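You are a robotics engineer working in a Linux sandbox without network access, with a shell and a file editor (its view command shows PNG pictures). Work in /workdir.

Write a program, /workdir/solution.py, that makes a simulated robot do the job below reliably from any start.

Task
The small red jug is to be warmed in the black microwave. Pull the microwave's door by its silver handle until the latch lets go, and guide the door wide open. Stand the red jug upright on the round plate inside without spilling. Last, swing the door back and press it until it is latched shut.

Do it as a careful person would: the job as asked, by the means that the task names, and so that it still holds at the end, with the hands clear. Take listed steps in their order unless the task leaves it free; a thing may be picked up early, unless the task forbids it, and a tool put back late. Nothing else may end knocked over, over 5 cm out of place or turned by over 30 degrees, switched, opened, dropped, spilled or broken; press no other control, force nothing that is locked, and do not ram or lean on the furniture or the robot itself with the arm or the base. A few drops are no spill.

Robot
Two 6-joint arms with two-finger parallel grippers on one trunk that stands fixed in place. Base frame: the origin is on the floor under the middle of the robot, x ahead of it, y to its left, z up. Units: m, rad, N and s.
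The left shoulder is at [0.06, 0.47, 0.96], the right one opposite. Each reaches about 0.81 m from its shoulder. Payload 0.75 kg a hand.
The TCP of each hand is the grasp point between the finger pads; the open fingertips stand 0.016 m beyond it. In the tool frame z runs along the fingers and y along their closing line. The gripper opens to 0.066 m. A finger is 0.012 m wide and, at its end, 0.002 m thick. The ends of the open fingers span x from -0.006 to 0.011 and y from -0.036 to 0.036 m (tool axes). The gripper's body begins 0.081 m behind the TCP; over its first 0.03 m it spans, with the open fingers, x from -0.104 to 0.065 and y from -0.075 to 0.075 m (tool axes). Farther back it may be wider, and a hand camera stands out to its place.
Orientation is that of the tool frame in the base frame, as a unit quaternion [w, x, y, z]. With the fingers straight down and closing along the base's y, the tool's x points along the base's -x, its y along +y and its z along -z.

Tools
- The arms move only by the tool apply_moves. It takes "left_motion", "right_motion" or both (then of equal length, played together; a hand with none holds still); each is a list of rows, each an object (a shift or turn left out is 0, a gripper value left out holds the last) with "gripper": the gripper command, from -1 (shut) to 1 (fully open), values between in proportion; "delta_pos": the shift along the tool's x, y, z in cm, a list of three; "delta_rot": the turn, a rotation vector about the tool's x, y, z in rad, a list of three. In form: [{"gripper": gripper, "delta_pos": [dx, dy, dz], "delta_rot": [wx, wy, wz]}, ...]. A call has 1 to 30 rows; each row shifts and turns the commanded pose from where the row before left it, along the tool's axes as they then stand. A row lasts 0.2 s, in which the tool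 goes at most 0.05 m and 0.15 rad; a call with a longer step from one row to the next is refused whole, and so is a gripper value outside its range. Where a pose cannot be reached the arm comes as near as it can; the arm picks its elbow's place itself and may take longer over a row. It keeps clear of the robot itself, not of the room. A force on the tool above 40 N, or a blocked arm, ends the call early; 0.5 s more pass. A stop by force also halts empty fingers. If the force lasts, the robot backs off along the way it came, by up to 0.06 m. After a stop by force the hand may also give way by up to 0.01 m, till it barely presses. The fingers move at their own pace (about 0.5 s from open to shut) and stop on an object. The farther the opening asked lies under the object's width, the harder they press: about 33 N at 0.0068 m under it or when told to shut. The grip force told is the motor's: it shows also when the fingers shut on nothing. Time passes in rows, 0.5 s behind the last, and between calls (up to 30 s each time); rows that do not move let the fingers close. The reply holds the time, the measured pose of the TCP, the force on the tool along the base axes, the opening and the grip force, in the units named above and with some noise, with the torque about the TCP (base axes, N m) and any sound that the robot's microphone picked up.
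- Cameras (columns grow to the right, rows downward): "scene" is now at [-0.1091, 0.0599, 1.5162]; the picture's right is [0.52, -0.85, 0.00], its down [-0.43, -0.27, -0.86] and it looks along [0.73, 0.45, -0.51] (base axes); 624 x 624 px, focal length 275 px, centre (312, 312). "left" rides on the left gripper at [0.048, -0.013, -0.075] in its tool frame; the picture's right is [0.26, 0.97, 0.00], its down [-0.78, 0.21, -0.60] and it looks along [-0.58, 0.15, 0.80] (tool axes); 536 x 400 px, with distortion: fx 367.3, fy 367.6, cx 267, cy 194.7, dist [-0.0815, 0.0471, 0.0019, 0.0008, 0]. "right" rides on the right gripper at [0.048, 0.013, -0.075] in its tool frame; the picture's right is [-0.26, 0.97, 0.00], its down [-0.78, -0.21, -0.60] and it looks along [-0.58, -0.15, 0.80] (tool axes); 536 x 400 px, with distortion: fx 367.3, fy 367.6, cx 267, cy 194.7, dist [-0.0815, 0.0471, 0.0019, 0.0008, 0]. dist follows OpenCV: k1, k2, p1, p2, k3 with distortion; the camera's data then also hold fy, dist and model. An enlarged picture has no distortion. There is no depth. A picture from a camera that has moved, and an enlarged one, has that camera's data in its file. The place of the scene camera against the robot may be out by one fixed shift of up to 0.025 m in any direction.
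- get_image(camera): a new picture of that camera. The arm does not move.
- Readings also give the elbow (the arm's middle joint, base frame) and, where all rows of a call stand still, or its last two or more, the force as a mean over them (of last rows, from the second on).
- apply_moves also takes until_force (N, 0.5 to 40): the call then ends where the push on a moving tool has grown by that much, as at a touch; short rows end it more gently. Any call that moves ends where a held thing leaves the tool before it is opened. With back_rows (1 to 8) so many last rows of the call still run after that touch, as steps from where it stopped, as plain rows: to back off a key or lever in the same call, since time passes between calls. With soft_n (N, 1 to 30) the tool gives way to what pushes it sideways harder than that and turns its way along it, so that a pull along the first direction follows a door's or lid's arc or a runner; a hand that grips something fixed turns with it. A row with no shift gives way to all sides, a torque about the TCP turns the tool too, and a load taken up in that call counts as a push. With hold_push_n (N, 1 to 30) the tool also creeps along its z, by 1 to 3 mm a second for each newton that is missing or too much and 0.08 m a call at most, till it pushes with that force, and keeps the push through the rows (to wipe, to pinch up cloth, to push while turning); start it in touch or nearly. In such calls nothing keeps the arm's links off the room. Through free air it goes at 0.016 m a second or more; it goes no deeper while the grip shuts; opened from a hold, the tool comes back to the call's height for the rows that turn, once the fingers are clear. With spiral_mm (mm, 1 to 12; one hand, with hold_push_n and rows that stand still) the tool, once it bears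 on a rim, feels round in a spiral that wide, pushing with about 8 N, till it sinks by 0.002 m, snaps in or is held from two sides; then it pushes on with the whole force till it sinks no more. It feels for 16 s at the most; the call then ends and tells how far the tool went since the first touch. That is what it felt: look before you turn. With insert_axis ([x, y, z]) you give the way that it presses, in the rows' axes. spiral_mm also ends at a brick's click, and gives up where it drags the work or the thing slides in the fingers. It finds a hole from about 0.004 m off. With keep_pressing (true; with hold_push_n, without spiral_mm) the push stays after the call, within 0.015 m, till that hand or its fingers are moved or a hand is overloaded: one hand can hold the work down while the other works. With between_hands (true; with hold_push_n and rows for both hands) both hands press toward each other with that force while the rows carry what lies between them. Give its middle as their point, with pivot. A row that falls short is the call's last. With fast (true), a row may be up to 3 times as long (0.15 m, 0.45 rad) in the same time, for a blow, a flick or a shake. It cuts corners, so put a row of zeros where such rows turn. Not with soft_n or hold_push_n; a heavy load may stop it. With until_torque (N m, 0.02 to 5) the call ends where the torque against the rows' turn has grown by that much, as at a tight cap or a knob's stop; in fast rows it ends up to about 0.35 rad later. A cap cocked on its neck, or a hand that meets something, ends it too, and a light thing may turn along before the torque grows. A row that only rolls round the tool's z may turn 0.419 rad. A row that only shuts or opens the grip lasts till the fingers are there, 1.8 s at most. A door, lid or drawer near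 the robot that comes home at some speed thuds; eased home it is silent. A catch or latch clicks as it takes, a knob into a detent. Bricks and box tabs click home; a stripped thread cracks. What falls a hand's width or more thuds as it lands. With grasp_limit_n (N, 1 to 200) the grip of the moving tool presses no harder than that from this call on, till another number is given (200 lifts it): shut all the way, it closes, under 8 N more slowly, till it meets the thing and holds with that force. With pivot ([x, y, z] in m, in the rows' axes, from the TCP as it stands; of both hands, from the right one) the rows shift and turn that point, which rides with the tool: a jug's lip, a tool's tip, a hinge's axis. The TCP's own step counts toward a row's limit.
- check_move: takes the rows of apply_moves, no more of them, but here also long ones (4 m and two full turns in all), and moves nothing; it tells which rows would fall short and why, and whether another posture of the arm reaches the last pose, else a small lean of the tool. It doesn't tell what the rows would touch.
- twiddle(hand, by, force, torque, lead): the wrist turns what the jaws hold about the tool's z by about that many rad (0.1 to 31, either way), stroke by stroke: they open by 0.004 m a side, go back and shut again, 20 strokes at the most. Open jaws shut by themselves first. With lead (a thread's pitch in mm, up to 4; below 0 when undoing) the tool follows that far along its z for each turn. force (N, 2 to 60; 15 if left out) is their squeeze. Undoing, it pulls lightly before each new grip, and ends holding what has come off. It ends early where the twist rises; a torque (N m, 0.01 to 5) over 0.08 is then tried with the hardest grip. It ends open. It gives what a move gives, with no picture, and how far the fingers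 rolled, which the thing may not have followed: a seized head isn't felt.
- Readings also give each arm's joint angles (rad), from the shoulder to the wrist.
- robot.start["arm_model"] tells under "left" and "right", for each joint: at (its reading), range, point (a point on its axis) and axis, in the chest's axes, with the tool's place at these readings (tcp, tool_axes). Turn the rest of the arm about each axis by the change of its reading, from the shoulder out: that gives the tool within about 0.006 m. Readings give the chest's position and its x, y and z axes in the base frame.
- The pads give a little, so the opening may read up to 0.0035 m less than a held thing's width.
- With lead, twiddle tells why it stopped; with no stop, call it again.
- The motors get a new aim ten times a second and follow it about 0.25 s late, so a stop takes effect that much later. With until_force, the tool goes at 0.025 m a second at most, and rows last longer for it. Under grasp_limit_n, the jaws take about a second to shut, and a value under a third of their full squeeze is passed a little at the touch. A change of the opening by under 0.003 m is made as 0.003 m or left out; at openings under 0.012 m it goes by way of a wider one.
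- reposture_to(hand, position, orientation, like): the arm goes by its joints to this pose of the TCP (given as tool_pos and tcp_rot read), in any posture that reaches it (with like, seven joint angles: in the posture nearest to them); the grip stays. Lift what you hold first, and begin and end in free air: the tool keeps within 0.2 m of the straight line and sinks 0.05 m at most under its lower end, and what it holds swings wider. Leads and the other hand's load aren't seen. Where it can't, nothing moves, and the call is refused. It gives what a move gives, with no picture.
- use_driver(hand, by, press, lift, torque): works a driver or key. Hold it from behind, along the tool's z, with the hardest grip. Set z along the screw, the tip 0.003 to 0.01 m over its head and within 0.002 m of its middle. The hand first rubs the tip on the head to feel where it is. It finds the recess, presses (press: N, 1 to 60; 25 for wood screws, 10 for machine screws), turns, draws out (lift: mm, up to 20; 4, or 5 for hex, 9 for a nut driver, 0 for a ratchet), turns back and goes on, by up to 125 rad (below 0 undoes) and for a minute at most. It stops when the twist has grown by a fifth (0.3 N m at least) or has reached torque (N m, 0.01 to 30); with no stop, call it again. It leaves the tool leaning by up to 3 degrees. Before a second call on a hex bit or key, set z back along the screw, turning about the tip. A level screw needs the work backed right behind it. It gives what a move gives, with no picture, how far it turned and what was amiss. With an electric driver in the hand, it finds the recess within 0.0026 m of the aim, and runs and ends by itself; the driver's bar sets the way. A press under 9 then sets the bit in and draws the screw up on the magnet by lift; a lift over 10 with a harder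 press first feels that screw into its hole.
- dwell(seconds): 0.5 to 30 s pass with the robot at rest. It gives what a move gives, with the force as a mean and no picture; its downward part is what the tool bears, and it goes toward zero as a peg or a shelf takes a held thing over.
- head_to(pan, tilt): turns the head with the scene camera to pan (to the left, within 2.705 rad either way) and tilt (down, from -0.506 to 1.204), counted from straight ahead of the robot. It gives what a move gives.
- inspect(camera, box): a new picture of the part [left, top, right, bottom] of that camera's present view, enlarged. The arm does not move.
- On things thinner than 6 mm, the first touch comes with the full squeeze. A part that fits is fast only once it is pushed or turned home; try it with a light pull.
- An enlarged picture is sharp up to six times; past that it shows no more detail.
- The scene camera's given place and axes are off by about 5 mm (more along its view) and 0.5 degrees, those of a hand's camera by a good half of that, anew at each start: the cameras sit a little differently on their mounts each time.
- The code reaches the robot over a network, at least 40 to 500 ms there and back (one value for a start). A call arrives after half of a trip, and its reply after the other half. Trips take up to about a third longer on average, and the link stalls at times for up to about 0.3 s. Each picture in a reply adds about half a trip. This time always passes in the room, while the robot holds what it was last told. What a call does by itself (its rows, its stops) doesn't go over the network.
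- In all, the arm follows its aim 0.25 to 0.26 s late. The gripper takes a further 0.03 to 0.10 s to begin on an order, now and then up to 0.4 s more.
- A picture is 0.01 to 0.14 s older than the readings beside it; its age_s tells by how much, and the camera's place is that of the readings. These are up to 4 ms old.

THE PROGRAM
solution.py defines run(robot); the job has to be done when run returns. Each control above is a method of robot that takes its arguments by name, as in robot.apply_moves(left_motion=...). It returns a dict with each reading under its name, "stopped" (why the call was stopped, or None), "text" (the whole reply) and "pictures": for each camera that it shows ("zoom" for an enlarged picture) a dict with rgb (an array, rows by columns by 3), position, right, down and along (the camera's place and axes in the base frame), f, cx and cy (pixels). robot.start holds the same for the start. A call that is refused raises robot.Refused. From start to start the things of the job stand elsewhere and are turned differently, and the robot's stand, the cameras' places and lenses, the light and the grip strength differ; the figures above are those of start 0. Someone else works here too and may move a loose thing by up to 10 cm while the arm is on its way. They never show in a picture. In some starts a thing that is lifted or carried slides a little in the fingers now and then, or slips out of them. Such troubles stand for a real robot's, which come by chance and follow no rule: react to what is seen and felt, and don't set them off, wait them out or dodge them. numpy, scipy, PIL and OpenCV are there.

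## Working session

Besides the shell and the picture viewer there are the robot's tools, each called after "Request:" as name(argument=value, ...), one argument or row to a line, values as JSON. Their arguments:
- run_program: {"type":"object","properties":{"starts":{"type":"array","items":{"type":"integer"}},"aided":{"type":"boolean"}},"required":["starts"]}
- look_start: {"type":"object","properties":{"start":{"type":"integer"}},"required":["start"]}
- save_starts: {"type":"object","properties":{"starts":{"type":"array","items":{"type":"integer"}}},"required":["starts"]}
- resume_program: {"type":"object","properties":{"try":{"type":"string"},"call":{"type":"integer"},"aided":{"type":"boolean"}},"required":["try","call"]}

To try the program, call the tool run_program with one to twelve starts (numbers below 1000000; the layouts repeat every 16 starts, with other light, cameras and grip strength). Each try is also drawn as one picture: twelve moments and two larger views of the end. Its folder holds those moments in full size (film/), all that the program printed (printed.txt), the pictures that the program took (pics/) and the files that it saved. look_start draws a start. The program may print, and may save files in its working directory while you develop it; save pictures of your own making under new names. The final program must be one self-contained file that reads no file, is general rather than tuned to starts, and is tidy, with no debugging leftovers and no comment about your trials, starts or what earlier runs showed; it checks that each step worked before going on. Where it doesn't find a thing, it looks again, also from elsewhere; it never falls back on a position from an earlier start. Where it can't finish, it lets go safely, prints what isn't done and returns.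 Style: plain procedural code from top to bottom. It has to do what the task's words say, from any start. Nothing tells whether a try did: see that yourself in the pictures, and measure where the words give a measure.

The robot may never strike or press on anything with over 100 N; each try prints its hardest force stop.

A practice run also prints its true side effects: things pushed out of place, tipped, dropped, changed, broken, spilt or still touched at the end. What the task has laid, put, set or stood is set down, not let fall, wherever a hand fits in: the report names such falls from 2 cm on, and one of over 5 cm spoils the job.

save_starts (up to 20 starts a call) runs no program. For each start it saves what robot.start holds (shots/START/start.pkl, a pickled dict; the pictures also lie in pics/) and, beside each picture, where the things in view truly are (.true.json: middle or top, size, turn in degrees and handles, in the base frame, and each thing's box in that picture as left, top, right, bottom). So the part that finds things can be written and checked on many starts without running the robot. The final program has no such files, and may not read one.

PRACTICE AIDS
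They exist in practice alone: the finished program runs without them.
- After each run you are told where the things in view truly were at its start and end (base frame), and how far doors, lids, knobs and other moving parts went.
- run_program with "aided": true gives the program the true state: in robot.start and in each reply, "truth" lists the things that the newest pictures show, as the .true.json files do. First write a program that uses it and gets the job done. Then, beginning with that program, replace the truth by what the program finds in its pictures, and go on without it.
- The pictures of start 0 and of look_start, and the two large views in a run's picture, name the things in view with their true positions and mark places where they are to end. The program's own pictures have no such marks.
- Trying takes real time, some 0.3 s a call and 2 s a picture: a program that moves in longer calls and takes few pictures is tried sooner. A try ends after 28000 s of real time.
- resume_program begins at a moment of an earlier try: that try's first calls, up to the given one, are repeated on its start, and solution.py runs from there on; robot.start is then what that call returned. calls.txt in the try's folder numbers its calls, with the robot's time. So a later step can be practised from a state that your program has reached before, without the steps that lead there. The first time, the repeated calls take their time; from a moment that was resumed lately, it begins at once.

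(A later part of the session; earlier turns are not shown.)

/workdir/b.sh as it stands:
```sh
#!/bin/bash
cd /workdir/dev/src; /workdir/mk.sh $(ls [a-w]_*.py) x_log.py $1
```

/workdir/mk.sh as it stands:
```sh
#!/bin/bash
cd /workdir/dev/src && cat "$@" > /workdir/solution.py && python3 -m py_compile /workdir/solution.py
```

```bash
cd /workdir/dev/src; cat c_room.py d_move.py
```

```text
# ---------------------------------------------------------------- the room

COUNTER_TOP, OVEN_TOP = 0.86, 1.15
FURNITURE = np.array([[[-0.06, -2.5, 0.0], [0.6, 0.06, COUNTER_TOP]],       # sideboard
                      [[0.0, -0.489, 0.8], [0.4, 0.0, OVEN_TOP]],           # oven
                      [[-0.02, -0.452, 0.995], [0.0, -0.41, 1.04]],         # its dial
                      [[0.04, -0.95, 0.8], [0.4, -0.58, 1.12]],             # rice cooker
                      [[0.2, -2.5, 1.42], [0.6, 0.1, 2.0]]])                # shelves
DOOR = np.array([[[0.0, -0.374, 0.872], [0.028, 0.0, OVEN_TOP]],            # leaf
                 [[-0.045, -0.354, 0.915], [0.0, -0.34, 1.105]]])           # handle
PLATFORM = np.array([[[-1.0, -0.75, 0.0], [0.21, 0.75, 0.83]]])             # in the base frame
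FOOT = np.array([[[-0.06, -0.06, -0.15], [0.06, 0.06, 0.08]]])              # round the shoulder
HAND_BALLS = np.array([[0.0, -0.06, -0.096, 0.023], [0.0, 0.0, -0.1, 0.032], [0.0, 0.06, -0.096, 0.023],
                       [0.046, -0.01, -0.082, 0.019], [0.046, 0.01, -0.082, 0.019],
                       [-0.077, 0.0, -0.112, 0.03], [-0.042, 0.0, -0.135, 0.022],
                       [0.0, 0.0, -0.15, 0.035], [0.0, 0.0, -0.2, 0.04]])
FINGER_BALLS = np.array([[0.002, 0.002, 0.01, 0.006], [0.0, 0.007, -0.012, 0.009],
                         [0.0, 0.012, -0.036, 0.014], [0.0, 0.016, -0.062, 0.018]])


def balls(q, opening):
    """Centres and radii of balls that cover the arm; those of the two fingers come first."""
    elbow, wrist, waist, _, tool = links(q, job.shoulder)
    upper_arm = 0.3 * waist @ about('y', q[1])[:, 2]
    finger = FINGER_BALLS + [0, opening / 2, 0, 0]
    hand = np.vstack([finger, finger * [1, -1, 1, 1], HAND_BALLS, job.load])
    share = np.linspace(0, 1, 7)[:, None]
    centres = np.vstack([wrist + (hand[:, :3] + HAND * Z) @ tool.T, elbow + share * (wrist - elbow),
                         job.shoulder + share[2:] * upper_arm])
    return centres, np.r_[hand[:, 3], 0.045, [0.035] * 6, [0.025] * 4, 0.04]


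def gap(points, boxes):
    beyond = np.maximum(boxes[:, 0] - points[:, None], points[:, None] - boxes[:, 1])
    return (np.linalg.norm(np.maximum(beyond, 0), axis=2) + np.minimum(beyond.max(2), 0)).min(1)


def clearance(q, opening=0.066, door=DOOR, angle=None):
    centres, radii = balls(q, opening)
    drawer = [[-0.09 - job.drawer, -0.45, 0.68], [0.0, -0.01, 0.81]]
    gaps = np.minimum.reduce([gap(centres, np.array([*FURNITURE, drawer, job.jug_box])),
                              gap(centres @ about('z', -(job.door if angle is None else angle)), door),
                              gap((centres - job.shoulder) @ job.base_axes + job.read_shoulder, PLATFORM)])
    own_foot = gap(centres[:-12] - job.shoulder, FOOT) - radii[:-12]
    return min((gaps - radii).min(), own_foot.min())


def route(goal):
    """The shortest of many joint paths to the goal that keeps clear of the room."""
    start, dice = job.q, np.random.default_rng(0)
    need = min(0.025, clearance(start) - 0.004, clearance(goal) - 0.004)
    weight = np.array([1.5, 1.5, 1.0, 0.3, 0.6, 0.2])

    def posture(like):
        return like * [1, 0, 0, 1, 0, 1] + dice.uniform([-0.4, -1.0, 0.7, 0, 0.3, 0], [0.4, 0.4, 2.4, 0, 2.0, 0])

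    ways = [[start, goal]] + [[start, posture((start + goal) / 2), goal] for _ in range(150)]
    ways += [[start, posture(start), posture(goal), goal] for _ in range(600)]
    for way in sorted(ways, key=lambda stops: np.linalg.norm(np.diff(stops, axis=0) * weight, axis=1).sum()):
        path = joint_ramp(*way)
        if all(clearance(q) > need for q in path[::9] + path):
            return path
    require(False, 'there is no free way for the arm')

# ---------------------------------------------------------------- moving

def read_pose(reply):
    w, x, y, z = reply[job.hand + '_tcp_rot']
    return np.array(reply[job.hand + '_tool_pos']), Rotation.from_quat([x, y, z, w]).as_matrix()


def read_joints():
    """The joint angles as the motors read them, sharpened by the steadier reading of the pose."""
    mirror = -1 if job.hand == 'left' else 1
    rough = np.delete(job.reply[job.hand + '_joint angles'], 2) * [mirror, 1, 1, mirror, 1, mirror]
    return joints_for(read_pose(job.reply), rough, job.read_shoulder, True)


def true_pose():
    return pose_of(read_joints() + job.offsets)


def width():
    return job.reply[job.hand + '_width']


def start_afresh():
    job.aim = read_pose(job.reply)
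    job.q = read_joints() + job.offsets
    job.slip, job.trim = np.zeros(6), np.zeros(6)


def send(rows, **options):
    """One call of the arm. False if it was cut short, after which the command is the measured pose."""
    job.reply = job.robot.apply_moves(**{job.hand + '_motion': rows}, **options)
    job.heard += ''.join(line for line in job.reply['text'].splitlines() if line.startswith('heard'))
    if job.reply['stopped'] or 'out of reach' in job.reply['text']:
        trace('cut', job.reply['stopped'], [l for l in job.reply['text'].splitlines() if 'reach' in l or 'stop' in l], len(rows), job.q, read_joints() + job.offsets)
        start_afresh()
        return False
    return True


def friction_lead(q):
    """How far the command has to lie from q for the joints to stand there, by how they last moved."""
    lever = distance(links(q, job.shoulder)[1])
    friction = np.array([0.15, 0.44 + 1.5 * lever, 0.43, 0.2, 0.2, 0.2])
    sag = np.array([0, 3.2 * lever - 0.5, 0.3, 0, 0, 0])
    return (job.slip * friction - sag) * DEG


def follow(path, pace=0.03, opening=None, **options):
    """Drive along a joint path, pace metres a row."""
    steps = []
    for before, q in zip(path, path[1:]):
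        job.slip = np.clip(job.slip + (q - before) / 0.003, -1, 1)
        steps.append(q - job.offsets + friction_lead(q) + job.trim)
    job.q = path[-1]
    poses = [pose_of(q, job.read_shoulder) for q in steps]
    rows, last = [], joints_for(job.aim, path[0] - job.offsets, job.read_shoulder, True)
    size = lambda k: max(np.linalg.norm(poses[k][0] - job.aim[0]) / pace,
                         np.linalg.norm(turn_between(job.aim[1], poses[k][1])) / min(0.14, 4 * pace),
                         np.abs(steps[k] - last).max() / 0.25)
    for k, (place, axes) in enumerate(poses):
        if k + 1 < len(poses) and size(k + 1) <= 1:
            continue
        count = int(size(k)) + 1
        shift, turn = (place - job.aim[0]) / count, turn_between(job.aim[1], axes) / count
        for part in range(count):
            now = job.aim[1] @ Rotation.from_rotvec(part * turn).as_matrix()
            rows.append({'delta_pos': (100 * shift @ now).tolist(), 'delta_rot': turn.tolist()})
        job.aim, last = (place, axes), steps[k]
    if opening is not None:
        rows[0]['gripper'] = opening / 0.033 - 1
    return all(send(rows[k:k + 30], **options) for k in range(0, len(rows), 30))


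def settle(within=0.0015):
    """Trim the command until the hand stands where the last move meant it to."""
    place, axes = pose_of(job.q)
    for _ in range(4):
        now, now_axes = true_pose()
        if np.linalg.norm(now - place) < within and np.linalg.norm(turn_between(now_axes, axes)) < 6 * within:
            return
        q = read_joints() + job.offsets
        job.trim = np.clip(job.trim + job.q - q, -0.04, 0.04)
        if not follow([q, job.q]):
            return


def travel(pose, opening=None):
    """Go to a pose through free air."""
    goal = solve(pose)
    require(goal is not None, 'a pose is out of reach')
    for _ in range(2):
        if follow(route(goal), 0.04, opening):
            return settle()
    require(False, 'the arm was stopped on its way')


def glide(*poses, pace=0.02, opening=None, **options):
    """Go along straight lines through the poses. False if the arm was stopped."""
    path = joint_path(job.q, poses)
    require(path is not None, "the arm can't follow a line")
    return follow(path, pace, opening, **options)


def grip(opening, **options):
    send([{'gripper': opening / 0.033 - 1}], **options)
    return width()


def moved(pose, shift):
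    return pose[0] + shift, pose[1]


def backed(pose, length):
    return moved(pose, -length * pose[1][:, 2])
```

```bash
cd /workdir/dev/src; cat e_see.py f_oven.py
```

```text
# ---------------------------------------------------------------- pictures

def project(cam, points):
    d = np.asarray(points, float) - cam['position']
    depth = np.maximum(d @ cam['along'], 1e-3)
    x, y = d @ cam['right'] / depth, d @ cam['down'] / depth
    if 'dist' in cam:
        k1, k2, p1, p2, _ = cam['dist']
        r2 = np.minimum(x * x + y * y, 2.0)
        gain = 1 + k1 * r2 + k2 * r2 * r2
        x, y = (x * gain + 2 * p1 * x * y + p2 * (r2 + 2 * x * x),
                y * gain + 2 * p2 * x * y + p1 * (r2 + 2 * y * y))
    return np.stack([cam['cx'] + cam['f'] * x, cam['cy'] + cam.get('fy', cam['f']) * y], -1)


def point_at(cam, pixel, height):
    ray = cam['along'] + ((pixel[0] - cam['cx']) * cam['right'] + (pixel[1] - cam['cy']) * cam['down']) / cam['f']
    return cam['position'] + ray * (height - cam['position'][2]) / ray[2]


def carried(cam, shift, turn):
    axes = {key: turn @ cam[key] for key in ('right', 'down', 'along')}
    return {**cam, **axes, 'position': turn @ cam['position'] + shift}


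def nudged(cam, change):
    turn = Rotation.from_rotvec(change[3:]).as_matrix()
    return carried(cam, cam['position'] - turn @ cam['position'] + change[:3], turn)


def relative(cam, pose):
    return carried(cam, -pose[0] @ pose[1], pose[1].T)


def frame_between(cam, same):
    """The shift and turn that carry a camera to where the other one is."""
    turn = sum(np.outer(same[key], cam[key]) for key in ('right', 'down', 'along'))
    return same['position'] - turn @ cam['position'], turn


def hand_picture():
    """A picture of the hand's camera, with the joint readings it was taken at and its true place."""
    cam = job.robot.get_image(camera=job.hand)['pictures'][job.hand]
    q = joints_for(frame_between(job.mount, cam), read_joints(), job.read_shoulder, True)
    return {**cam, 'q': q, **carried(job.lens, *pose_of(q + job.offsets)), 'rgb': cam['rgb']}


def scene_zoom(cam, point, half):
    """The scene camera's enlarged picture round a point, which is given in cam's frame."""
    u, v = np.clip(project(cam, point), half, np.array(cam['rgb'].shape[1::-1]) - half).astype(int).tolist()
    return job.robot.inspect(camera='scene', box=[u - half, v - half, u + half, v + half])['pictures']['zoom']


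def oven_zoom(point, half):
    return carried(scene_zoom(job.scene, point, half), *job.scene_frame)


def flat_view(cam, centre, across, down, half_size):
    """The picture of a plane, one pixel for each step across and down. Also, what of it is in view."""
    a, b = np.meshgrid(*(np.arange(-half, half + 1) for half in half_size))
    pixels = (project(cam, centre + a[..., None] * across + b[..., None] * down) - 0.5).astype(np.float32)
    inside = np.all((pixels > 0) & (pixels < np.array(cam['rgb'].shape[1::-1]) - 1), axis=2)
    return cv2.remap(cam['rgb'], pixels, None, cv2.INTER_LINEAR, None, cv2.BORDER_REPLICATE), inside


def peak(score):
    """The best score, and its place from the middle to a fraction of a pixel."""
    row, col = np.unravel_index(np.argmax(score), score.shape)
    if not (0 < row < score.shape[0] - 1 and 0 < col < score.shape[1] - 1):
        return -1.0, np.zeros(2)
    near = np.array([score[row, col - 1:col + 2], score[row - 1:row + 2, col]])
    fraction = 0.5 * (near[:, 0] - near[:, 2]) / np.minimum(near @ [1, -2, 1], -1e-9)
    return score[row, col], fraction + [col - score.shape[1] // 2, row - score.shape[0] // 2]


def edge_directions(picture):
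    smooth = cv2.GaussianBlur(picture.astype(np.float32), (0, 0), 1.0)
    gx, gy = (np.atleast_3d(cv2.Sobel(smooth, -1, *order)) / 8 for order in ((1, 0), (0, 1)))
    strength = (gx * gx + gy * gy).mean(2, keepdims=True)
    return np.dstack([(gx * gx - gy * gy).mean(2), (2 * gx * gy).mean(2)]) / (strength + 4)


def find_outline(cam, outline, centre, across, down, reach, turns=(0.0,)):
    """Where a line drawing (in mm, along across and down) fits the edges best: score, place, turn."""
    half = np.abs(outline).max(0).astype(int) * 2 + 4
    stencil = np.zeros((*(2 * half[::-1] + 1), 2), np.float32)
    for start, end in zip(2 * outline + half, 2 * outline[1:] + half):
        angle = 2 * np.arctan2(*(end - start)[::-1])
        cv2.line(stencil, np.rint(start).astype(int), np.rint(end).astype(int), (-np.cos(angle), -np.sin(angle)))
    length = np.linalg.norm(stencil, axis=2).sum()
    stencil, found = cv2.GaussianBlur(stencil, (0, 0), 1.0), []
    for turn in turns:
        steps = 0.0005 * about('z', -turn)[:2, :2] @ [across, down]
        picture, inside = flat_view(cam, centre, *steps, half + 2 * np.array(reach))
        score, at = peak(cv2.matchTemplate(edge_directions(picture) * inside[..., None], stencil, cv2.TM_CCORR))
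        found.append((score / length, centre + at @ steps, turn))
    return max(found, key=lambda fit: fit[0])


# ---------------------------------------------------------------- where the oven and the hand truly are

MARKS = {'clock': np.array([0, -0.4297, 1.1091]), 'time': np.array([0, -0.4312, 1.0684]),
         'keys': np.array([0, -0.4308, 0.9302]), 'logo': np.array([0, -0.1794, 0.8972])}
# Places of the TCP with yaw, pitch and roll in degrees, from which the hand's camera sees the lettering.
VIEWS = [(-0.23, -0.43, 1.02, 5, 35, 0), (-0.28, -0.36, 1.04, -10, 45, 0), (-0.16, -0.18, 1.08, -50, 60, 0),
         (-0.14, -0.54, 0.97, 40, 30, 0), (-0.2, -0.54, 1.21, 15, 25, -80), (-0.16, -0.35, 1.04, -30, 45, 0),
         (-0.14, -0.44, 1.1, 5, 60, 0), (-0.14, -0.35, 0.93, -40, 10, 0), (-0.2, -0.34, 1.13, 5, 70, 40),
         (-0.24, -0.16, 1.04, 10, 15, 80), (-0.23, -0.44, 0.98, 35, 30, 40), (-0.12, -0.44, 1.06, 45, 30, 40),
         (-0.23, -0.33, 0.93, -45, 25, -40)]
# How far off the six joints, the shoulder's place and the camera's mount are likely to be.
LIKELY = np.r_[np.radians([3, 0.4, 0.5, 2, 1.5, 1.5]), 0.015, 0.015, 0.002, [0.004] * 3, [0.005] * 3]


def lettering(name):
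    """The look of a mark on the oven's front, a pixel to the millimetre."""
    half_w, half_h = {'clock': (36, 15), 'time': (18, 10), 'keys': (38, 9), 'logo': (40, 11)}[name]
    x, y = np.meshgrid(np.arange(-half_w, half_w + 1.0), np.arange(-half_h, half_h + 1.0))

    def bar(at, w, h):
        return np.clip(w + 0.5 - abs(x - at), 0, 1) * np.clip(h + 0.5 - abs(y), 0, 1)

    zeros = sum((np.hypot((x - at) / 7.5, y / 11) < 1) * (np.hypot((x - at) / 3, y / 7.5) > 1) for at in (-22, 7, 23))
    ink = {'clock': zeros + bar(-7.5, 2, 8) * (abs(y) > 2), 'time': bar(0, 9.5, 3),
           'keys': bar(-22, 6.5, 2) + bar(22, 9, 2.5), 'logo': bar(0, 32, 4)}[name]
    return cv2.GaussianBlur(ink.astype(np.float32), (0, 0), 1.2)


def find_mark(cam, name, reach):
    """The pixel at which a mark shows, or None."""
    ink = lettering(name)
    half = np.array(ink.shape[::-1]) // 2
    picture, _ = flat_view(cam, MARKS[name], -0.001 * Y, -0.001 * Z, half + reach)
    white = cv2.GaussianBlur(picture.min(2).astype(np.float32), (0, 0), 1.2)
    grain = np.random.default_rng(0).normal(0, 2, white.shape).astype(np.float32)
    score, at = peak(cv2.matchTemplate(white + grain, ink, cv2.TM_CCOEFF_NORMED))
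    place = MARKS[name] - 0.001 * np.array([0, *at])
    whole = flat_view(cam, place, -0.001 * Y, -0.001 * Z, half - 3)[1].all()
    return project(cam, place) if whole and score > (0.85 if name == 'logo' else 0.75) else None


def mark_misses(cam, seen):
    places = np.array([MARKS[name] for name in seen])
    grain = np.hypot(0.0005 * cam['f'] / np.linalg.norm(places - cam['position'], axis=1), 0.4)
    return ((project(cam, places) - list(seen.values())) / grain[:, None]).ravel()


def find_marks(cam, likely):
    """The marks that a picture shows, the camera's place as they tell it, and how badly they agree."""
    fitted, seen, cost = cam, {}, np.inf
    for name, reach in (('clock', 70), ('time', 7), ('keys', 25), ('logo', 35), *((name, 4) for name in MARKS)):
        seen[name] = find_mark(fitted, name, reach)
        if seen[name] is None:
            del seen[name]
        if 'clock' not in seen:
            return {}, cam, np.inf
        fit = least_squares(lambda x: np.r_[mark_misses(nudged(cam, x * likely), seen), x], np.zeros(6))
        fitted, cost = nudged(cam, fit.x * likely), fit.cost
    return seen, fitted, cost


def spot_oven(scene):
    """The shift and turn from the scene camera's given frame to the oven's, found by its lit clock."""
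    red, green, blue = cv2.split(scene['rgb'].astype(np.float32))
    dark_round = cv2.blur((scene['rgb'].max(2) < 110).astype(np.float32), (31, 31))
    glow = cv2.GaussianBlur(np.maximum(np.minimum(green, blue) - red, 0) * (blue > 150), (0, 0), 4) * dark_round ** 2
    for _ in range(3):
        pixel = cv2.minMaxLoc(glow)[3]
        cv2.circle(glow, pixel, 30, 0, -1)
        clock = point_at(scene, pixel, MARKS['clock'][2])
        zoom, fits = scene_zoom(scene, clock - 0.08 * Z, 125), []
        for yaw in np.arctan2(clock[1], clock[0]) + np.arange(-50, 51, 10) * DEG:
            cam = carried(zoom, MARKS['clock'] - about('z', -yaw) @ clock, about('z', -yaw))
            seen, fitted, cost = find_marks(cam, np.array([0.1, 0.1, 0.012, 0.008, 0.008, 0.15]))
            if len(seen) >= 3 and 'logo' in seen and cost < 25:
                fits.append((cost - 25 * len(seen), frame_between(zoom, fitted)))
        if fits:
            return min(fits, key=lambda fit: fit[0])[1]
    return None


def take_arm(hand):
    job.hand = hand
    job.read_shoulder = np.array([0.06, 0.47 if hand == 'left' else -0.47, 0.96])
    job.shoulder, job.offsets = job.read_shoulder, np.zeros(6)
    job.lens = job.mount = relative({**job.robot.start['pictures'][hand], 'rgb': None}, read_pose(job.robot.start))
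    start_afresh()


def find_oven():
    """Fold both arms out of the view, find the oven and take the arm that is nearer to it."""
    for hand, waist in (('left', 1.2), ('right', -1.2)):
        take_arm(hand)
        folded = np.array([waist, -0.4, 1.3, 0, 1.9, 0])
        follow(joint_ramp(job.q, np.r_[job.q[0], folded[1:]], folded), 0.04, 0.066)
    pan, tilt = job.reply['head pan, tilt']
    for turn, nod in ((0, 0), (0.25, 0.1), (-0.25, 0.1), (0.9, 0), (-0.9, 0)):
        job.robot.head_to(pan=pan + turn, tilt=tilt + nod)
        scene = job.robot.get_image(camera='scene')['pictures']['scene']
        job.scene_frame = spot_oven(scene)
        if job.scene_frame is not None:
            break
    require(job.scene_frame is not None, "the microwave wasn't found")
    shift, turn = job.scene_frame
    job.scene = carried(scene, shift, turn)
    take_arm('left' if (MARKS['logo'] - shift) @ turn[:, 1] > 0 else 'right')
    job.offsets[0] = np.arctan2(turn[1, 0], turn[0, 0])
    job.base_axes = about('z', job.offsets[0])
    job.shoulder = np.r_[(turn @ job.read_shoulder + shift)[:2], job.read_shoulder[2]]
    start_afresh()


def find_fingertips(cam):
    """Pairs of the open fingers' tips, in the tool's axes, and the pixels at which they show."""
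    cam, tips = {**job.mount, 'rgb': cam['rgb']}, []
    for side in (-1, 1):
        tip = np.array([0.0025, 0.033 * side, FINGERTIP])
        slant = abs(tip[1] - cam['position'][1]) / 0.065
        score, place, _ = find_outline(cam, np.array([[11, -2], [0.5, -5], [0, 5], [9 * slant, 14]]),
                                       tip, side * Y, -X, (10, 10))
        if score > 0.6:
            tips.append((tip, project(cam, place)))
    return tips


def calibrate():
    """Fit the errors of the joints and of the hand's camera to its views of the fingers and the oven."""
    first, views, tips, errors = np.r_[job.offsets, job.shoulder, np.zeros(6)], [], [], np.zeros(15)

    def misses(errors):
        offsets, shoulder, change = np.split(first + errors * LIKELY, [6, 9])
        lens = nudged(job.mount, change)
        return np.concatenate([mark_misses(carried(lens, *pose_of(q + offsets, shoulder)), seen) for q, seen in views]
                              + [(project(lens, tip) - pixel) / 1.2 for tip, pixel in tips] + [errors])

    for *place, yaw, pitch, roll in VIEWS:
        pose = np.array(place), facing(yaw * DEG, pitch * DEG, roll * DEG)
        q = solve(pose)
        if len(views) == 6 or q is None or abs(q[4]) < 0.35 or abs(q[3]) > 1.25 or clearance(q) < 0.04:
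            continue
        follow(route(q), 0.04)
        cam = hand_picture()
        seen, _, cost = find_marks(cam, np.array([0.015] * 3 + [0.04] * 3))
        trace('view', place, list(seen), cost, cam=cam, seen=seen)
        if len(seen) < 2 or cost > 15:
            continue
        views.append((cam['q'], seen))
        errors = adopt(first, least_squares(misses, errors).x)
    require(len(views) >= 3, "the hand's camera didn't see the microwave's front")
    for yaw, pitch in ((0, 20), (-20, 15), (20, 25)):
        yaw = bearing([0.3, -0.3]) + yaw * DEG
        place = job.shoulder + 0.45 * heading(yaw) + 0.36 * Z
        travel((place, facing(yaw, pitch * DEG)))
        cam = hand_picture()
        tips += find_fingertips(cam)
        trace('tips', len(tips), cam=cam)
        if len({tip[1] for tip, _ in tips}) == 2:
            break
    fit = least_squares(misses, errors, loss='soft_l1', f_scale=2)
    adopt(first, fit.x)
    trace('calibrated', fit.cost, np.degrees(fit.x[:6] * LIKELY[:6]), job.shoulder, fit.x[9:] * LIKELY[9:], fit.fun.round(1))
    require(len(tips) >= 2 and fit.cost < 100, "the pictures of the hand's camera don't agree")


def adopt(first, errors):
    offsets, job.shoulder, change = np.split(first + errors * LIKELY, [6, 9])
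    job.q, job.offsets, job.lens = job.q + offsets - job.offsets, offsets, nudged(job.mount, change)
    return errors
```

```bash
cd /workdir/dev/src; cat g_door.py h_findjug.py x_log.py r1.py
```

```text
# ---------------------------------------------------------------- the door

HANDLE = np.array([-0.038, -0.347, 1.04])


def handle_pose(angle, swing=None):
    """The hand on the handle. It may roll round the bar, from one slant to the door to another."""
    wide, pitch, first, last = swing or job.swing
    return about('z', -angle) @ HANDLE, facing(first + (last - first) * angle / wide - angle, pitch)


def door_arc(start, end):
    return [handle_pose(angle) for angle in np.linspace(start, end, int(abs(end - start) / (3 * DEG)) + 2)]


def swing_is_free(swing):
    q = solve(backed(handle_pose(0, swing), 0.05))
    for angle in np.linspace(0, swing[0], 13):
        path = None if q is None else joint_path(q, [handle_pose(angle, swing)])
        if path is None or abs(path[-1][4]) < 0.3 or clearance(path[-1], 0.012, DOOR[:1], angle) < 0.003:
            return False
        q = path[-1]
    return joint_path(q, [backed(handle_pose(swing[0], swing), 0.05)]) is not None


def plan_swing():
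    slants = sorted(((first, last) for first in range(-30, 41, 10) for last in range(first, 101, 10)),
                    key=lambda pair: abs(pair[0] - 20) + abs(pair[1] - 40))
    for wide in (92, 86, 80):
        for pitch in (45, 30, 15):
            for first, last in slants:
                swing = tuple(np.radians([wide, pitch, first, last]))
                if swing_is_free(swing):
                    return swing
    require(False, "the arm can't follow the door")


def holds_handle():
    return 0.007 < width() < 0.02


def take_handle():
    pose = handle_pose(job.door)
    travel(backed(pose, 0.05), 0.045)
    glide(pose, pace=0.012)
    settle()
    grip(0.0)
    trace('handle', job.door / DEG, width(), true_pose()[0] - pose[0])
    return holds_handle()


def leave_handle():
    grip(0.035)
    start = true_pose()
    glide(backed(handle_pose(job.door), 0.05), pace=0.012)


def door_angle():
    place = true_pose()[0]
    return wrap(np.arctan2(HANDLE[1], HANDLE[0]) - np.arctan2(place[1], place[0]))


def open_door():
    job.swing = plan_swing()
    trace('swing', np.degrees(job.swing))
    for _ in range(3):
        if take_handle():
            job.shut = door_angle() if job.door == 0 else job.shut
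            if glide(*door_arc(job.door, job.door + 8 * DEG), pace=0.005) and holds_handle():
                trace('pulled', door_angle() / DEG, width(), job.heard, job.reply[job.hand + '_ft_force'])
                glide(*door_arc(job.door + 8 * DEG, job.swing[0]), pace=0.018)
                settle(0.003)
            trace('swung', door_angle() / DEG, width(), job.heard, job.reply[job.hand + '_ft_force'], true_pose()[0] - handle_pose(door_angle())[0])
            if holds_handle():
                job.door = max(door_angle(), 0.0)
        leave_handle()
        if job.door > job.swing[0] - 5 * DEG:
            return
    require(False, "the door didn't open")


def shut_door():
    require(take_handle(), "the open door's handle wasn't caught")
    glide(*door_arc(job.door, 8 * DEG), pace=0.018)
    job.heard = ''
    glide(*door_arc(8 * DEG, 0), pace=0.004)
    for depth in (0.004, 0.008, 0.012, 0.016):
        trace('press', depth, (door_angle() - job.shut) / DEG, width(), job.heard, job.reply[job.hand + '_ft_force'])
        if 'click' in job.heard:
            break
        glide(moved(handle_pose(0), depth * X), pace=0.003)
    trace('pressed', (door_angle() - job.shut) / DEG, width(), job.heard, job.reply[job.hand + '_ft_force'])
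    glide(handle_pose(0), pace=0.005)
    job.door = 0.0
    leave_handle()


# ---------------------------------------------------------------- seeing the jug

JUG_RADIUS, JUG_HEIGHT = 0.026, 0.065
# The middle line of its handle: how far out from the jug's axis, and how high.
JUG_HANDLE = np.array([[0.025, 0.056], [0.049, 0.056], [0.057, 0.052], [0.06, 0.044], [0.06, 0.032],
                       [0.057, 0.024], [0.049, 0.0205], [0.025, 0.0205]])


def jug_edges():
    """Points of the red body's outline with outward normals, along a view, across it and up."""
    edges = [[0, side * np.interp(z, [0, 0.025], [0.0235, JUG_RADIUS]), z, 0, side, 0]
             for side in (-1, 1) for z in np.linspace(0.004, 0.05, 12)]
    for angle in np.linspace(-1, 1, 7):
        edges.append([*(-0.0235 * heading(angle)), 0, 0, -1])
        edges.append([*(-JUG_RADIUS * heading(angle) + 0.062 * Z), 0, 0, 1])
    return np.hsplit(np.array(edges), 2)


def redness(picture):
    red, green, _ = cv2.split(picture.astype(np.float32))
    return np.clip((red - green) / (red + green + 40) / 0.25, 0, 1)


def view_axes(cam, feet):
    ray = (feet - cam['position']) * [1, 1, 0]
    far = np.linalg.norm(ray, axis=-1, keepdims=True)
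    across = np.cross(Z, ray / far) / np.sqrt(1 - np.minimum(JUG_RADIUS / far, 0.8) ** 2)
    return np.stack([ray / far, across, np.broadcast_to(Z, ray.shape)], -2)


def fit_jug(cam, guess, reach):
    """The middle of the jug's foot, within reach of the guess and at its height; None if it isn't there."""
    points, normals = jug_edges()
    layers = np.dstack([redness(cam['rgb']), cam['rgb'].astype(np.float32) / 255])
    scale = cam['f'] / np.linalg.norm(guess - cam['position'])
    for step in (0.005, 0.002, 0.0006):
        shifts = np.mgrid[-3 * reach:3 * reach:2 * step, -reach:reach:step, 0:1].reshape(3, -1).T
        feet = guess + shifts[np.hypot(*shifts.T[:2]) < max(reach, 0.05)] @ view_axes(cam, guess)
        smooth = cv2.GaussianBlur(layers, (0, 0), max(0.6 * step * scale, 0.8))
        inner, outer = (cv2.remap(smooth, (project(cam, feet[:, None] + spots @ view_axes(cam, feet)) - 0.5)
                                  .astype(np.float32), None, cv2.INTER_LINEAR)
                        for spots in (points - step * normals, points + step * normals))
        score = (inner - outer)[..., 0].mean(1)
        if step == 0.005 and score.max() < 0.3:
            return None
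        if step < 0.005:
            score = 0.3 * score + np.sqrt(np.linalg.norm((inner - outer)[..., 1:], axis=2)).mean(1)
        guess, reach = feet[score.argmax()], 3 * step
    return guess


def handle_scores(cam, foot, yaws):
    """For each yaw, how much red beside the body the handle would explain."""
    along, across, _ = view_axes(cam, foot)
    middle, far = foot + 0.035 * Z, (foot - cam['position']) @ along
    picture, inside = flat_view(cam, middle, 0.0005 * across, -0.0005 * Z, (160, 110))

    def drawn(points):
        rays = points - cam['position']
        flat = cam['position'] + rays * far / (rays @ along)[:, None] - middle
        return np.rint(np.c_[flat @ across, -flat[:, 2]] / 0.0005 + [160, 110]).astype(np.int32)

    gain = (redness(picture) - 0.45) * inside
    body = [foot + (JUG_RADIUS + 0.0015) * heading(a) + z * Z for a in np.arange(24) * 15 * DEG for z in (0, 0.067)]
    cv2.fillConvexPoly(gain, cv2.convexHull(drawn(np.array(body))), 0)
    scores = []
    for yaw in yaws:
        line = drawn(foot + JUG_HANDLE @ [heading(yaw), Z])
        thickness = int(19 * far / (far + 0.05 * heading(yaw) @ along))
        scores.append(gain[cv2.polylines(np.zeros(gain.shape, np.uint8), [line], False, 1, thickness) > 0].sum())
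    return np.array(scores) / 1000


import pickle, base64, zlib
np.set_printoptions(precision=4, suppress=True, linewidth=250)
LOG = []
def trace(tag, *shown, **more):
    LOG.append(dict(tag=tag, shown=shown, clock=job.reply.get('clock'), truth=job.reply.get('truth'), **more))
    open('trace.txt', 'a').write(' '.join(['%.0f' % job.reply.get('clock', 0), tag] + [('%.4g' % s if isinstance(s, float) else str(s)) for s in shown]) + '\n')
def snapshot(tag):
    state = {k: v for k, v in vars(job).items() if k not in ('robot', 'reply')}
    state['scene'] = {**job.scene, 'rgb': np.zeros((624, 624, 0))}
    pickle.dump(state, open('state_%s.pkl' % tag, 'wb'))
    trace('snapshot ' + tag)
def dump():
    pickle.dump(LOG, open('log.pkl', 'wb'))
def begin(robot):
    job.robot, job.reply, job.heard = robot, robot.start, ''
    job.door, job.drawer, job.load = 0.0, 0.0, np.zeros((0, 4))
    job.jug_box = [[0.0, -0.489, OVEN_TOP], [0.36, 0.0, 1.22]]
def run(robot):
    begin(robot)
    try:
        find_oven(); trace('oven', job.shoulder, job.offsets, job.scene['position'])
        calibrate()
        trace('jug', cam=oven_zoom(np.array([0.17,-0.3,1.18]), 70))
        snapshot('cal')
        open_door()
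        snapshot('open')
        trace('door', cam=oven_zoom(np.array([-0.2,-0.1,1.05]), 150))
        travel((job.shoulder+0.3*heading(bearing([0.1,-0.4]))+0.3*Z,facing(bearing([0.1,-0.4]),50*DEG)))
        trace('door', cam=oven_zoom(np.array([-0.2,-0.1,1.05]), 150))
        shut_door()
    finally:
        dump()
```

```bash
cd /workdir; ls; ls dev runs; cat dev/b.sh dev/stands.py dev/mock.py; cat dev/src/e9.py
```

```text
__pycache__
b.sh
dev
mk.sh
mont.py
pics
runs
shots
solution.py
start0
dev:
ana.py
e1.py
e2.py
e3.py
e4.py
e5.py
e6.py
e7.py
e8.py
jugdata.py
jugs.pkl
lib.py
lib2.py
lib3.py
marks.py
mock.py
obs.pkl
src
stands.py
t1.py
t10.py
t11.py
t12.py
t13.py
t14.py
t15.py
t2.py
t3.py
t4.py
t5.py
t6.py
t7.py
t8.py
t9.py
vis.py

runs:
002_start12
003_start12
004_start12
005_start4
006_start4
007_start4
008_start4
009_start20
010_start16
010_start17
010_start18
010_start21
010_start22
010_start24
010_start27
010_start31
011_start17
012_start17
013_start17
014_start16
014_start17
015_start16
015_start17
016_start17
016_start21
016_start24
016_start31
017_start17
017_start21
017_start24
017_start31
018_start24
018_start31
import sys,os;sys.path[:0]=['/workdir','/workdir/dev']
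from solution import *
STANDS={'A':((.632,.623),0,'left'),'B':((.632,.723),0,'left'),'C':((.431,.675),45,'left'),'D':((.605,-.289),-45,'right')}
LAYOUT='ABABAABBCABBAABD'.replace('ABABAABB','ABABAAAB')
def stand(n):
    o,yaw,h=STANDS[n];job.hand=h;job.read_shoulder=np.array([.06,.47 if h=='left' else -.47,.96]);job.base_axes=about('z',-yaw*DEG)
    job.shoulder=job.base_axes@(job.read_shoulder-[*o,0]);job.offsets=np.array([-yaw*DEG,0,0,0,0,0.]);job.load=np.zeros((0,4));job.door=0;job.drawer=0
    job.jug_box=[[0.03,-0.489,1.15],[0.33,-0.2,1.22]]
import numpy as np,pickle
from scipy.spatial.transform import Rotation
class Mock:
    def __init__(s,sol,start=0,watch=None):
        s.sol=sol;s.start=pickle.load(open(f'/workdir/shots/{start}/start.pkl','rb'));s.start['truth']=[1];s.watch=watch;s.q={};s.pose={};s.w={'left':.066,'right':.066};s.t=0;s.calls=0
        for h in('left','right'):
            m=-1 if h=='left' else 1
            s.q[h]=np.delete(s.start[h+'_joint angles'],2)*[m,1,1,m,1,m];w,x,y,z=s.start[h+'_tcp_rot']
            s.pose[h]=(np.array(s.start[h+'_tool_pos']),Rotation.from_quat([x,y,z,w]).as_matrix())
    def reply(s):
        r={'stopped':None,'text':'','pictures':{'zoom':None},'clock':s.t}
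        for h in s.q:
            m=-1 if h=='left' else 1;x,y,z,w=Rotation.from_matrix(s.pose[h][1]).as_quat()
            r.update({h+'_joint angles':np.insert(s.q[h]*[m,1,1,m,1,m],2,0),h+'_tool_pos':s.pose[h][0],h+'_tcp_rot':[w,x,y,z],h+'_width':s.w[h],h+'_ft_force':[0,0,0]})
        return r
    def apply_moves(s,**k):
        h='left' if 'left_motion' in k else 'right';rows=k[h+'_motion'];assert 1<=len(rows)<=30;s.calls+=1;s.t+=.8
        for r in rows:
            d=np.array(r.get('delta_pos',[0,0,0]))/100;t=np.array(r.get('delta_rot',[0,0,0]));assert np.linalg.norm(d)<=.05 and np.linalg.norm(t)<=.15,r
            p,M=s.pose[h];s.pose[h]=(p+M@d,M@Rotation.from_rotvec(t).as_matrix());s.t+=.2
            if 'gripper' in r: assert -1<=r['gripper']<=1.0;s.w[h]=(r['gripper']+1)*.033
            s.q[h]=s.sol.joints_for(s.pose[h],s.q[h],np.array([.06,.47 if h=='left' else -.47,.96]),True)
            if s.watch: s.watch(s,h)
        return s.reply()
    def inspect(s,**k): return s.reply()
def run(robot):
    job.robot,job.reply,job.heard=robot,robot.start,''
    take_arm('left')
    rng=np.random.default_rng(1)
    def rec(tag,d): note(tag,q=job.q.copy(),qm=read_joints(),d=d,aim=job.aim,pose=read_pose(job.reply))
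    rec('start',0)
    cam=robot.start['pictures']['scene']
    follow(joint_ramp(job.q,job.q*[0,1,1,1,1,1]+[-1.0,0,0,0,0,0]),0.045)
    for d,z,p,yw in ((0.3,1.15,70,0),(0.45,1.05,20,0),(0.62,1.28,15,0),(0.70,1.22,15,0),(0.72,1.0,35,0),(0.5,0.98,90,0),(0.38,1.05,35,30),(0.5,1.25,45,-25),(0.25,1.1,90,0)):
        P=job.shoulder*[1,1,0]+heading(-1.0)*d+z*Z
        q=solve((P,facing(-1.0+yw*DEG,p*DEG)))
        s=rng.choice([-1,1],6)
        for sg in(1,-1):
            follow(joint_ramp(job.q,q-0.06*sg*s),0.045);follow(joint_ramp(job.q,q),0.015);rec('slow',sg*s)
        follow(joint_ramp(job.q,q-0.06*s),0.045);follow(joint_ramp(job.q,q),0.045);rec('fast',s)
    P=np.array([0.3,0.1,1.25])
    for k,M in enumerate((facing(-1.2,60*DEG),facing(-1.2,0),facing(-1.2,0,np.pi/2),facing(0.1,75*DEG))):
        q=solve((P,M))
        if q is None: print('skip',k);continue
        follow(joint_ramp(job.q,q),0.045);p,M=read_pose(job.reply)
        d=p-0.1*M[:,2]-cam['position'];u=np.array([d@cam['right'],d@cam['down']])/(d@cam['along'])*cam['f']+312
        u=np.clip(u,130,494).astype(int).tolist()
        note('hand',pose=(p,M),q=read_joints(),cam=robot.inspect(camera='scene',box=[u[0]-130,u[1]-130,u[0]+130,u[1]+130])['pictures']['zoom'])
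    dump()cat: dev/b.sh: No such file or directory
```

View /workdir/start0/pics/000_scene.png

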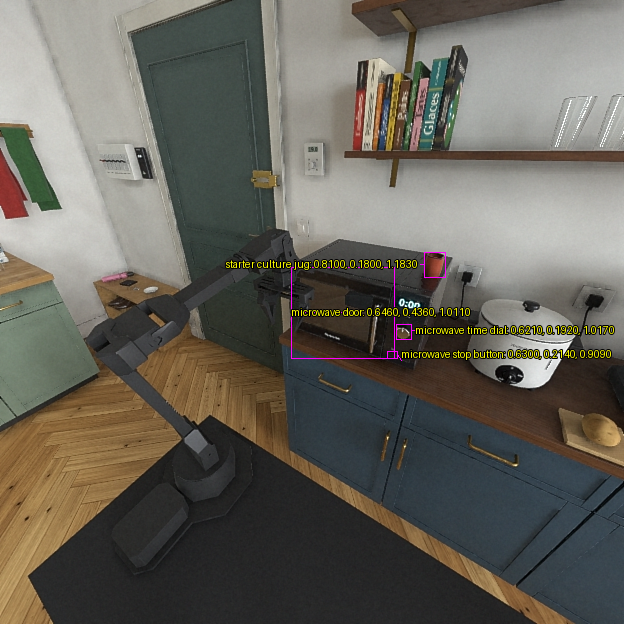

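```bash
cd /workdir; cat b.sh; cat dev/e6.py dev/e7.py | head -120; ls runs/011_start17 runs/011_start17/pics runs/012_start17/pics runs/013_start17/pics runs/013_start17; cat mont.py
```

```text
#!/bin/bash
cd /workdir/dev/src; /workdir/mk.sh $(ls [a-w]_*.py) x_log.py $1
def run(robot):
    o,yaw=mframe(robot)
    init(robot,'right')
    pull_drawer([0.548,o[1]-0.623-0.125,0.745],0.2,-1)
    go(jway(*inplane([0.25,-0.55,1.15],80)),grip=1)
    robot.head_to(pan=0.1,tilt=0.9);c=pic('scene');G['scene']=c;print(things())
    zoom([0.45,o[1]-0.74,0.72],110);print(things())
    last=G['last'];init(robot,'left');
    pull_drawer([0.548,min(o[1]-0.2,0.47),0.745],0.25,1)
    go(jway(*inplane([0.42,o[1]-0.25,0.95],110)),grip=1,tag='look');pic('left');print(things())
    go(jway(*inplane([0.42,o[1]-0.25,0.87],110)),grip=1,tag='look');pic('left')
    zoom([0.45,o[1]-0.25,0.72],70)
    save()
def run(robot):
    init(robot,'left');G['scene']=robot.get_image(camera='scene')['pictures']['scene']
    y=0.473;T=tool(0,D(90))
    go([([0.45,y,0.86],T)],grip=-0.1);settle([0.45,y,0.86],T)
    go([([0.45,y,0.74],T)]);settle([0.45,y,0.74],T);pic('left');zoom([0.47,y,0.72],55)
    for z in (0.72,0.712,0.706,0.70): go([([G['p'][0],G['p'][1],z],T)],step=0.005,tag='down')
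    pic('left')
    grip(-1);pic('left');print(things()[1:4])
    go([(G['p']+[0,0,0.05],T)],step=0.01,tag='lift');pic('left');print(things()[1:4])
    go([(G['p']+[0,0,0.18],T)],tag='lift');pic('left');zoom([0.5,y,0.9],55);print(things()[1:4])
    save()
runs/011_start17:
calls.txt
film
film.png
log.pkl
pics
printed.txt
solution.py

runs/011_start17/pics:
000_left.json
000_left.png
000_right.json
000_right.png
000_scene.json
000_scene.png
018_scene.json
018_scene.png
019_zoom.json
019_zoom.png
033_left.json
033_left.png
035_left.json
035_left.png
036_zoom.json
036_zoom.png

runs/012_start17/pics:
037_zoom.json
037_zoom.png
038_scene.json
038_scene.png
044_left.json
044_left.png
045_zoom.json
045_zoom.png
051_left.json
051_left.png
053_left.json
053_left.png
056_left.json
056_left.png
058_left.json
058_left.png
059_zoom.json
059_zoom.png

runs/013_start17:
calls.txt
film
film.png
log.pkl
pics
printed.txt
solution.py

runs/013_start17/pics:
038_zoom.json
038_zoom.png
039_scene.json
039_scene.png
048_left.json
048_left.png
052_left.json
052_left.png
054_left.json
054_left.png
055_zoom.json
055_zoom.png
058_left.json
058_left.png
060_left.json
060_left.png
061_zoom.json
061_zoom.png
import sys
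from PIL import Image
def mont(out,files,cols,size=None):
    ims=[Image.open(f).convert('RGB') for f in files]
    if size: ims=[i.resize((size,int(i.height*size/i.width)),Image.LANCZOS) for i in ims]
    w=max(i.width for i in ims);h=max(i.height for i in ims)
    m=Image.new('RGB',(w*cols,h*((len(ims)+cols-1)//cols)))
    for k,i in enumerate(ims): m.paste(i,((k%cols)*w,(k//cols)*h))
    m.save(out)
if __name__=='__main__':
    mont(sys.argv[1],sys.argv[4:],int(sys.argv[2]),int(sys.argv[3]) or None)
```

```bash
cd /workdir; grep -n "def pull_drawer" -A22 dev/lib*.py dev/e5.py | head -60; python mont.py m.png 3 520 runs/011_start17/pics/033_left.png runs/011_start17/pics/035_left.png runs/011_start17/pics/036_zoom.png runs/012_start17/pics/044_left.png runs/012_start17/pics/045_zoom.png runs/012_start17/pics/059_zoom.png
```

```text
dev/lib3.py:9:def pull_drawer(h,far,side=1):
dev/lib3.py-10-    h=np.array(h,float);Y=[0,1,0]
dev/lib3.py-11-    P=bar_pose(h,40,Y,side)
dev/lib3.py-12-    go(jway(P[0]-0.06*P[1][:,2]+[-0.03,0,0.15],bar_pose(h,50,Y,side)[1]),grip=0.3,tag='over')
dev/lib3.py-13-    go([(P[0]-0.05*P[1][:,2],P[1])],tag='pre');settle(P[0]-0.05*P[1][:,2],P[1])
dev/lib3.py-14-    go([P],step=0.015,tag='at');grip(-1)
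dev/lib3.py-15-    way=[bar_pose(h-[s,0,0],40+45*s/0.25,Y,side) for s in np.linspace(0,far,12)[1:]]
dev/lib3.py-16-    go(way,step=0.02,tag='pull');grip(0.1)
dev/lib3.py-17-    p,M=way[-1]
dev/lib3.py-18-    go([(p-0.04*M[:,2],M),bar_pose(p+[0,0,0.2],85,Y,side)],tag='off')
dev/lib3.py-19-def tip(F,pitch,yaw=None):
dev/lib3.py-20-    F=np.array(F,float)
dev/lib3.py-21-    M=inplane(F,pitch)[1] if yaw is None else tool(D(yaw),D(pitch))
dev/lib3.py-22-    return F-0.016*M[:,2],M
dev/lib3.py-23-def press(n=5,rows=5,g=None):
dev/lib3.py-24-    r=G['robot'].apply_moves(**{G['hand']+'_motion':[{} if g is None else {'gripper':g}]*rows},hold_push_n=n);G['last']=r;keep('press',r);report('press');return r
dev/lib3.py-25-def spoon_state(tag):
dev/lib3.py-26-    pic(G['hand'],tag);p,M=meas();F=p+0.016*M[:,2]
dev/lib3.py-27-    s=[t for t in LOG[-1][1]['truth'] if t['name']=='spoon']
dev/lib3.py-28-    if not s: print(tag,'no spoon');return
dev/lib3.py-29-    c=min((np.array(t['centre']) for t in s),key=lambda c:np.linalg.norm(c-F));v=M.T@(c-F)
dev/lib3.py-30-    print(tag,'spoon',c,'in tool',np.round(v*1000),'dist %.1f beta %.1f'%(1000*np.linalg.norm(v),np.degrees(np.arctan2(-v[0],v[2]))),'w',G['last'][G['hand']+'_width'])
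```

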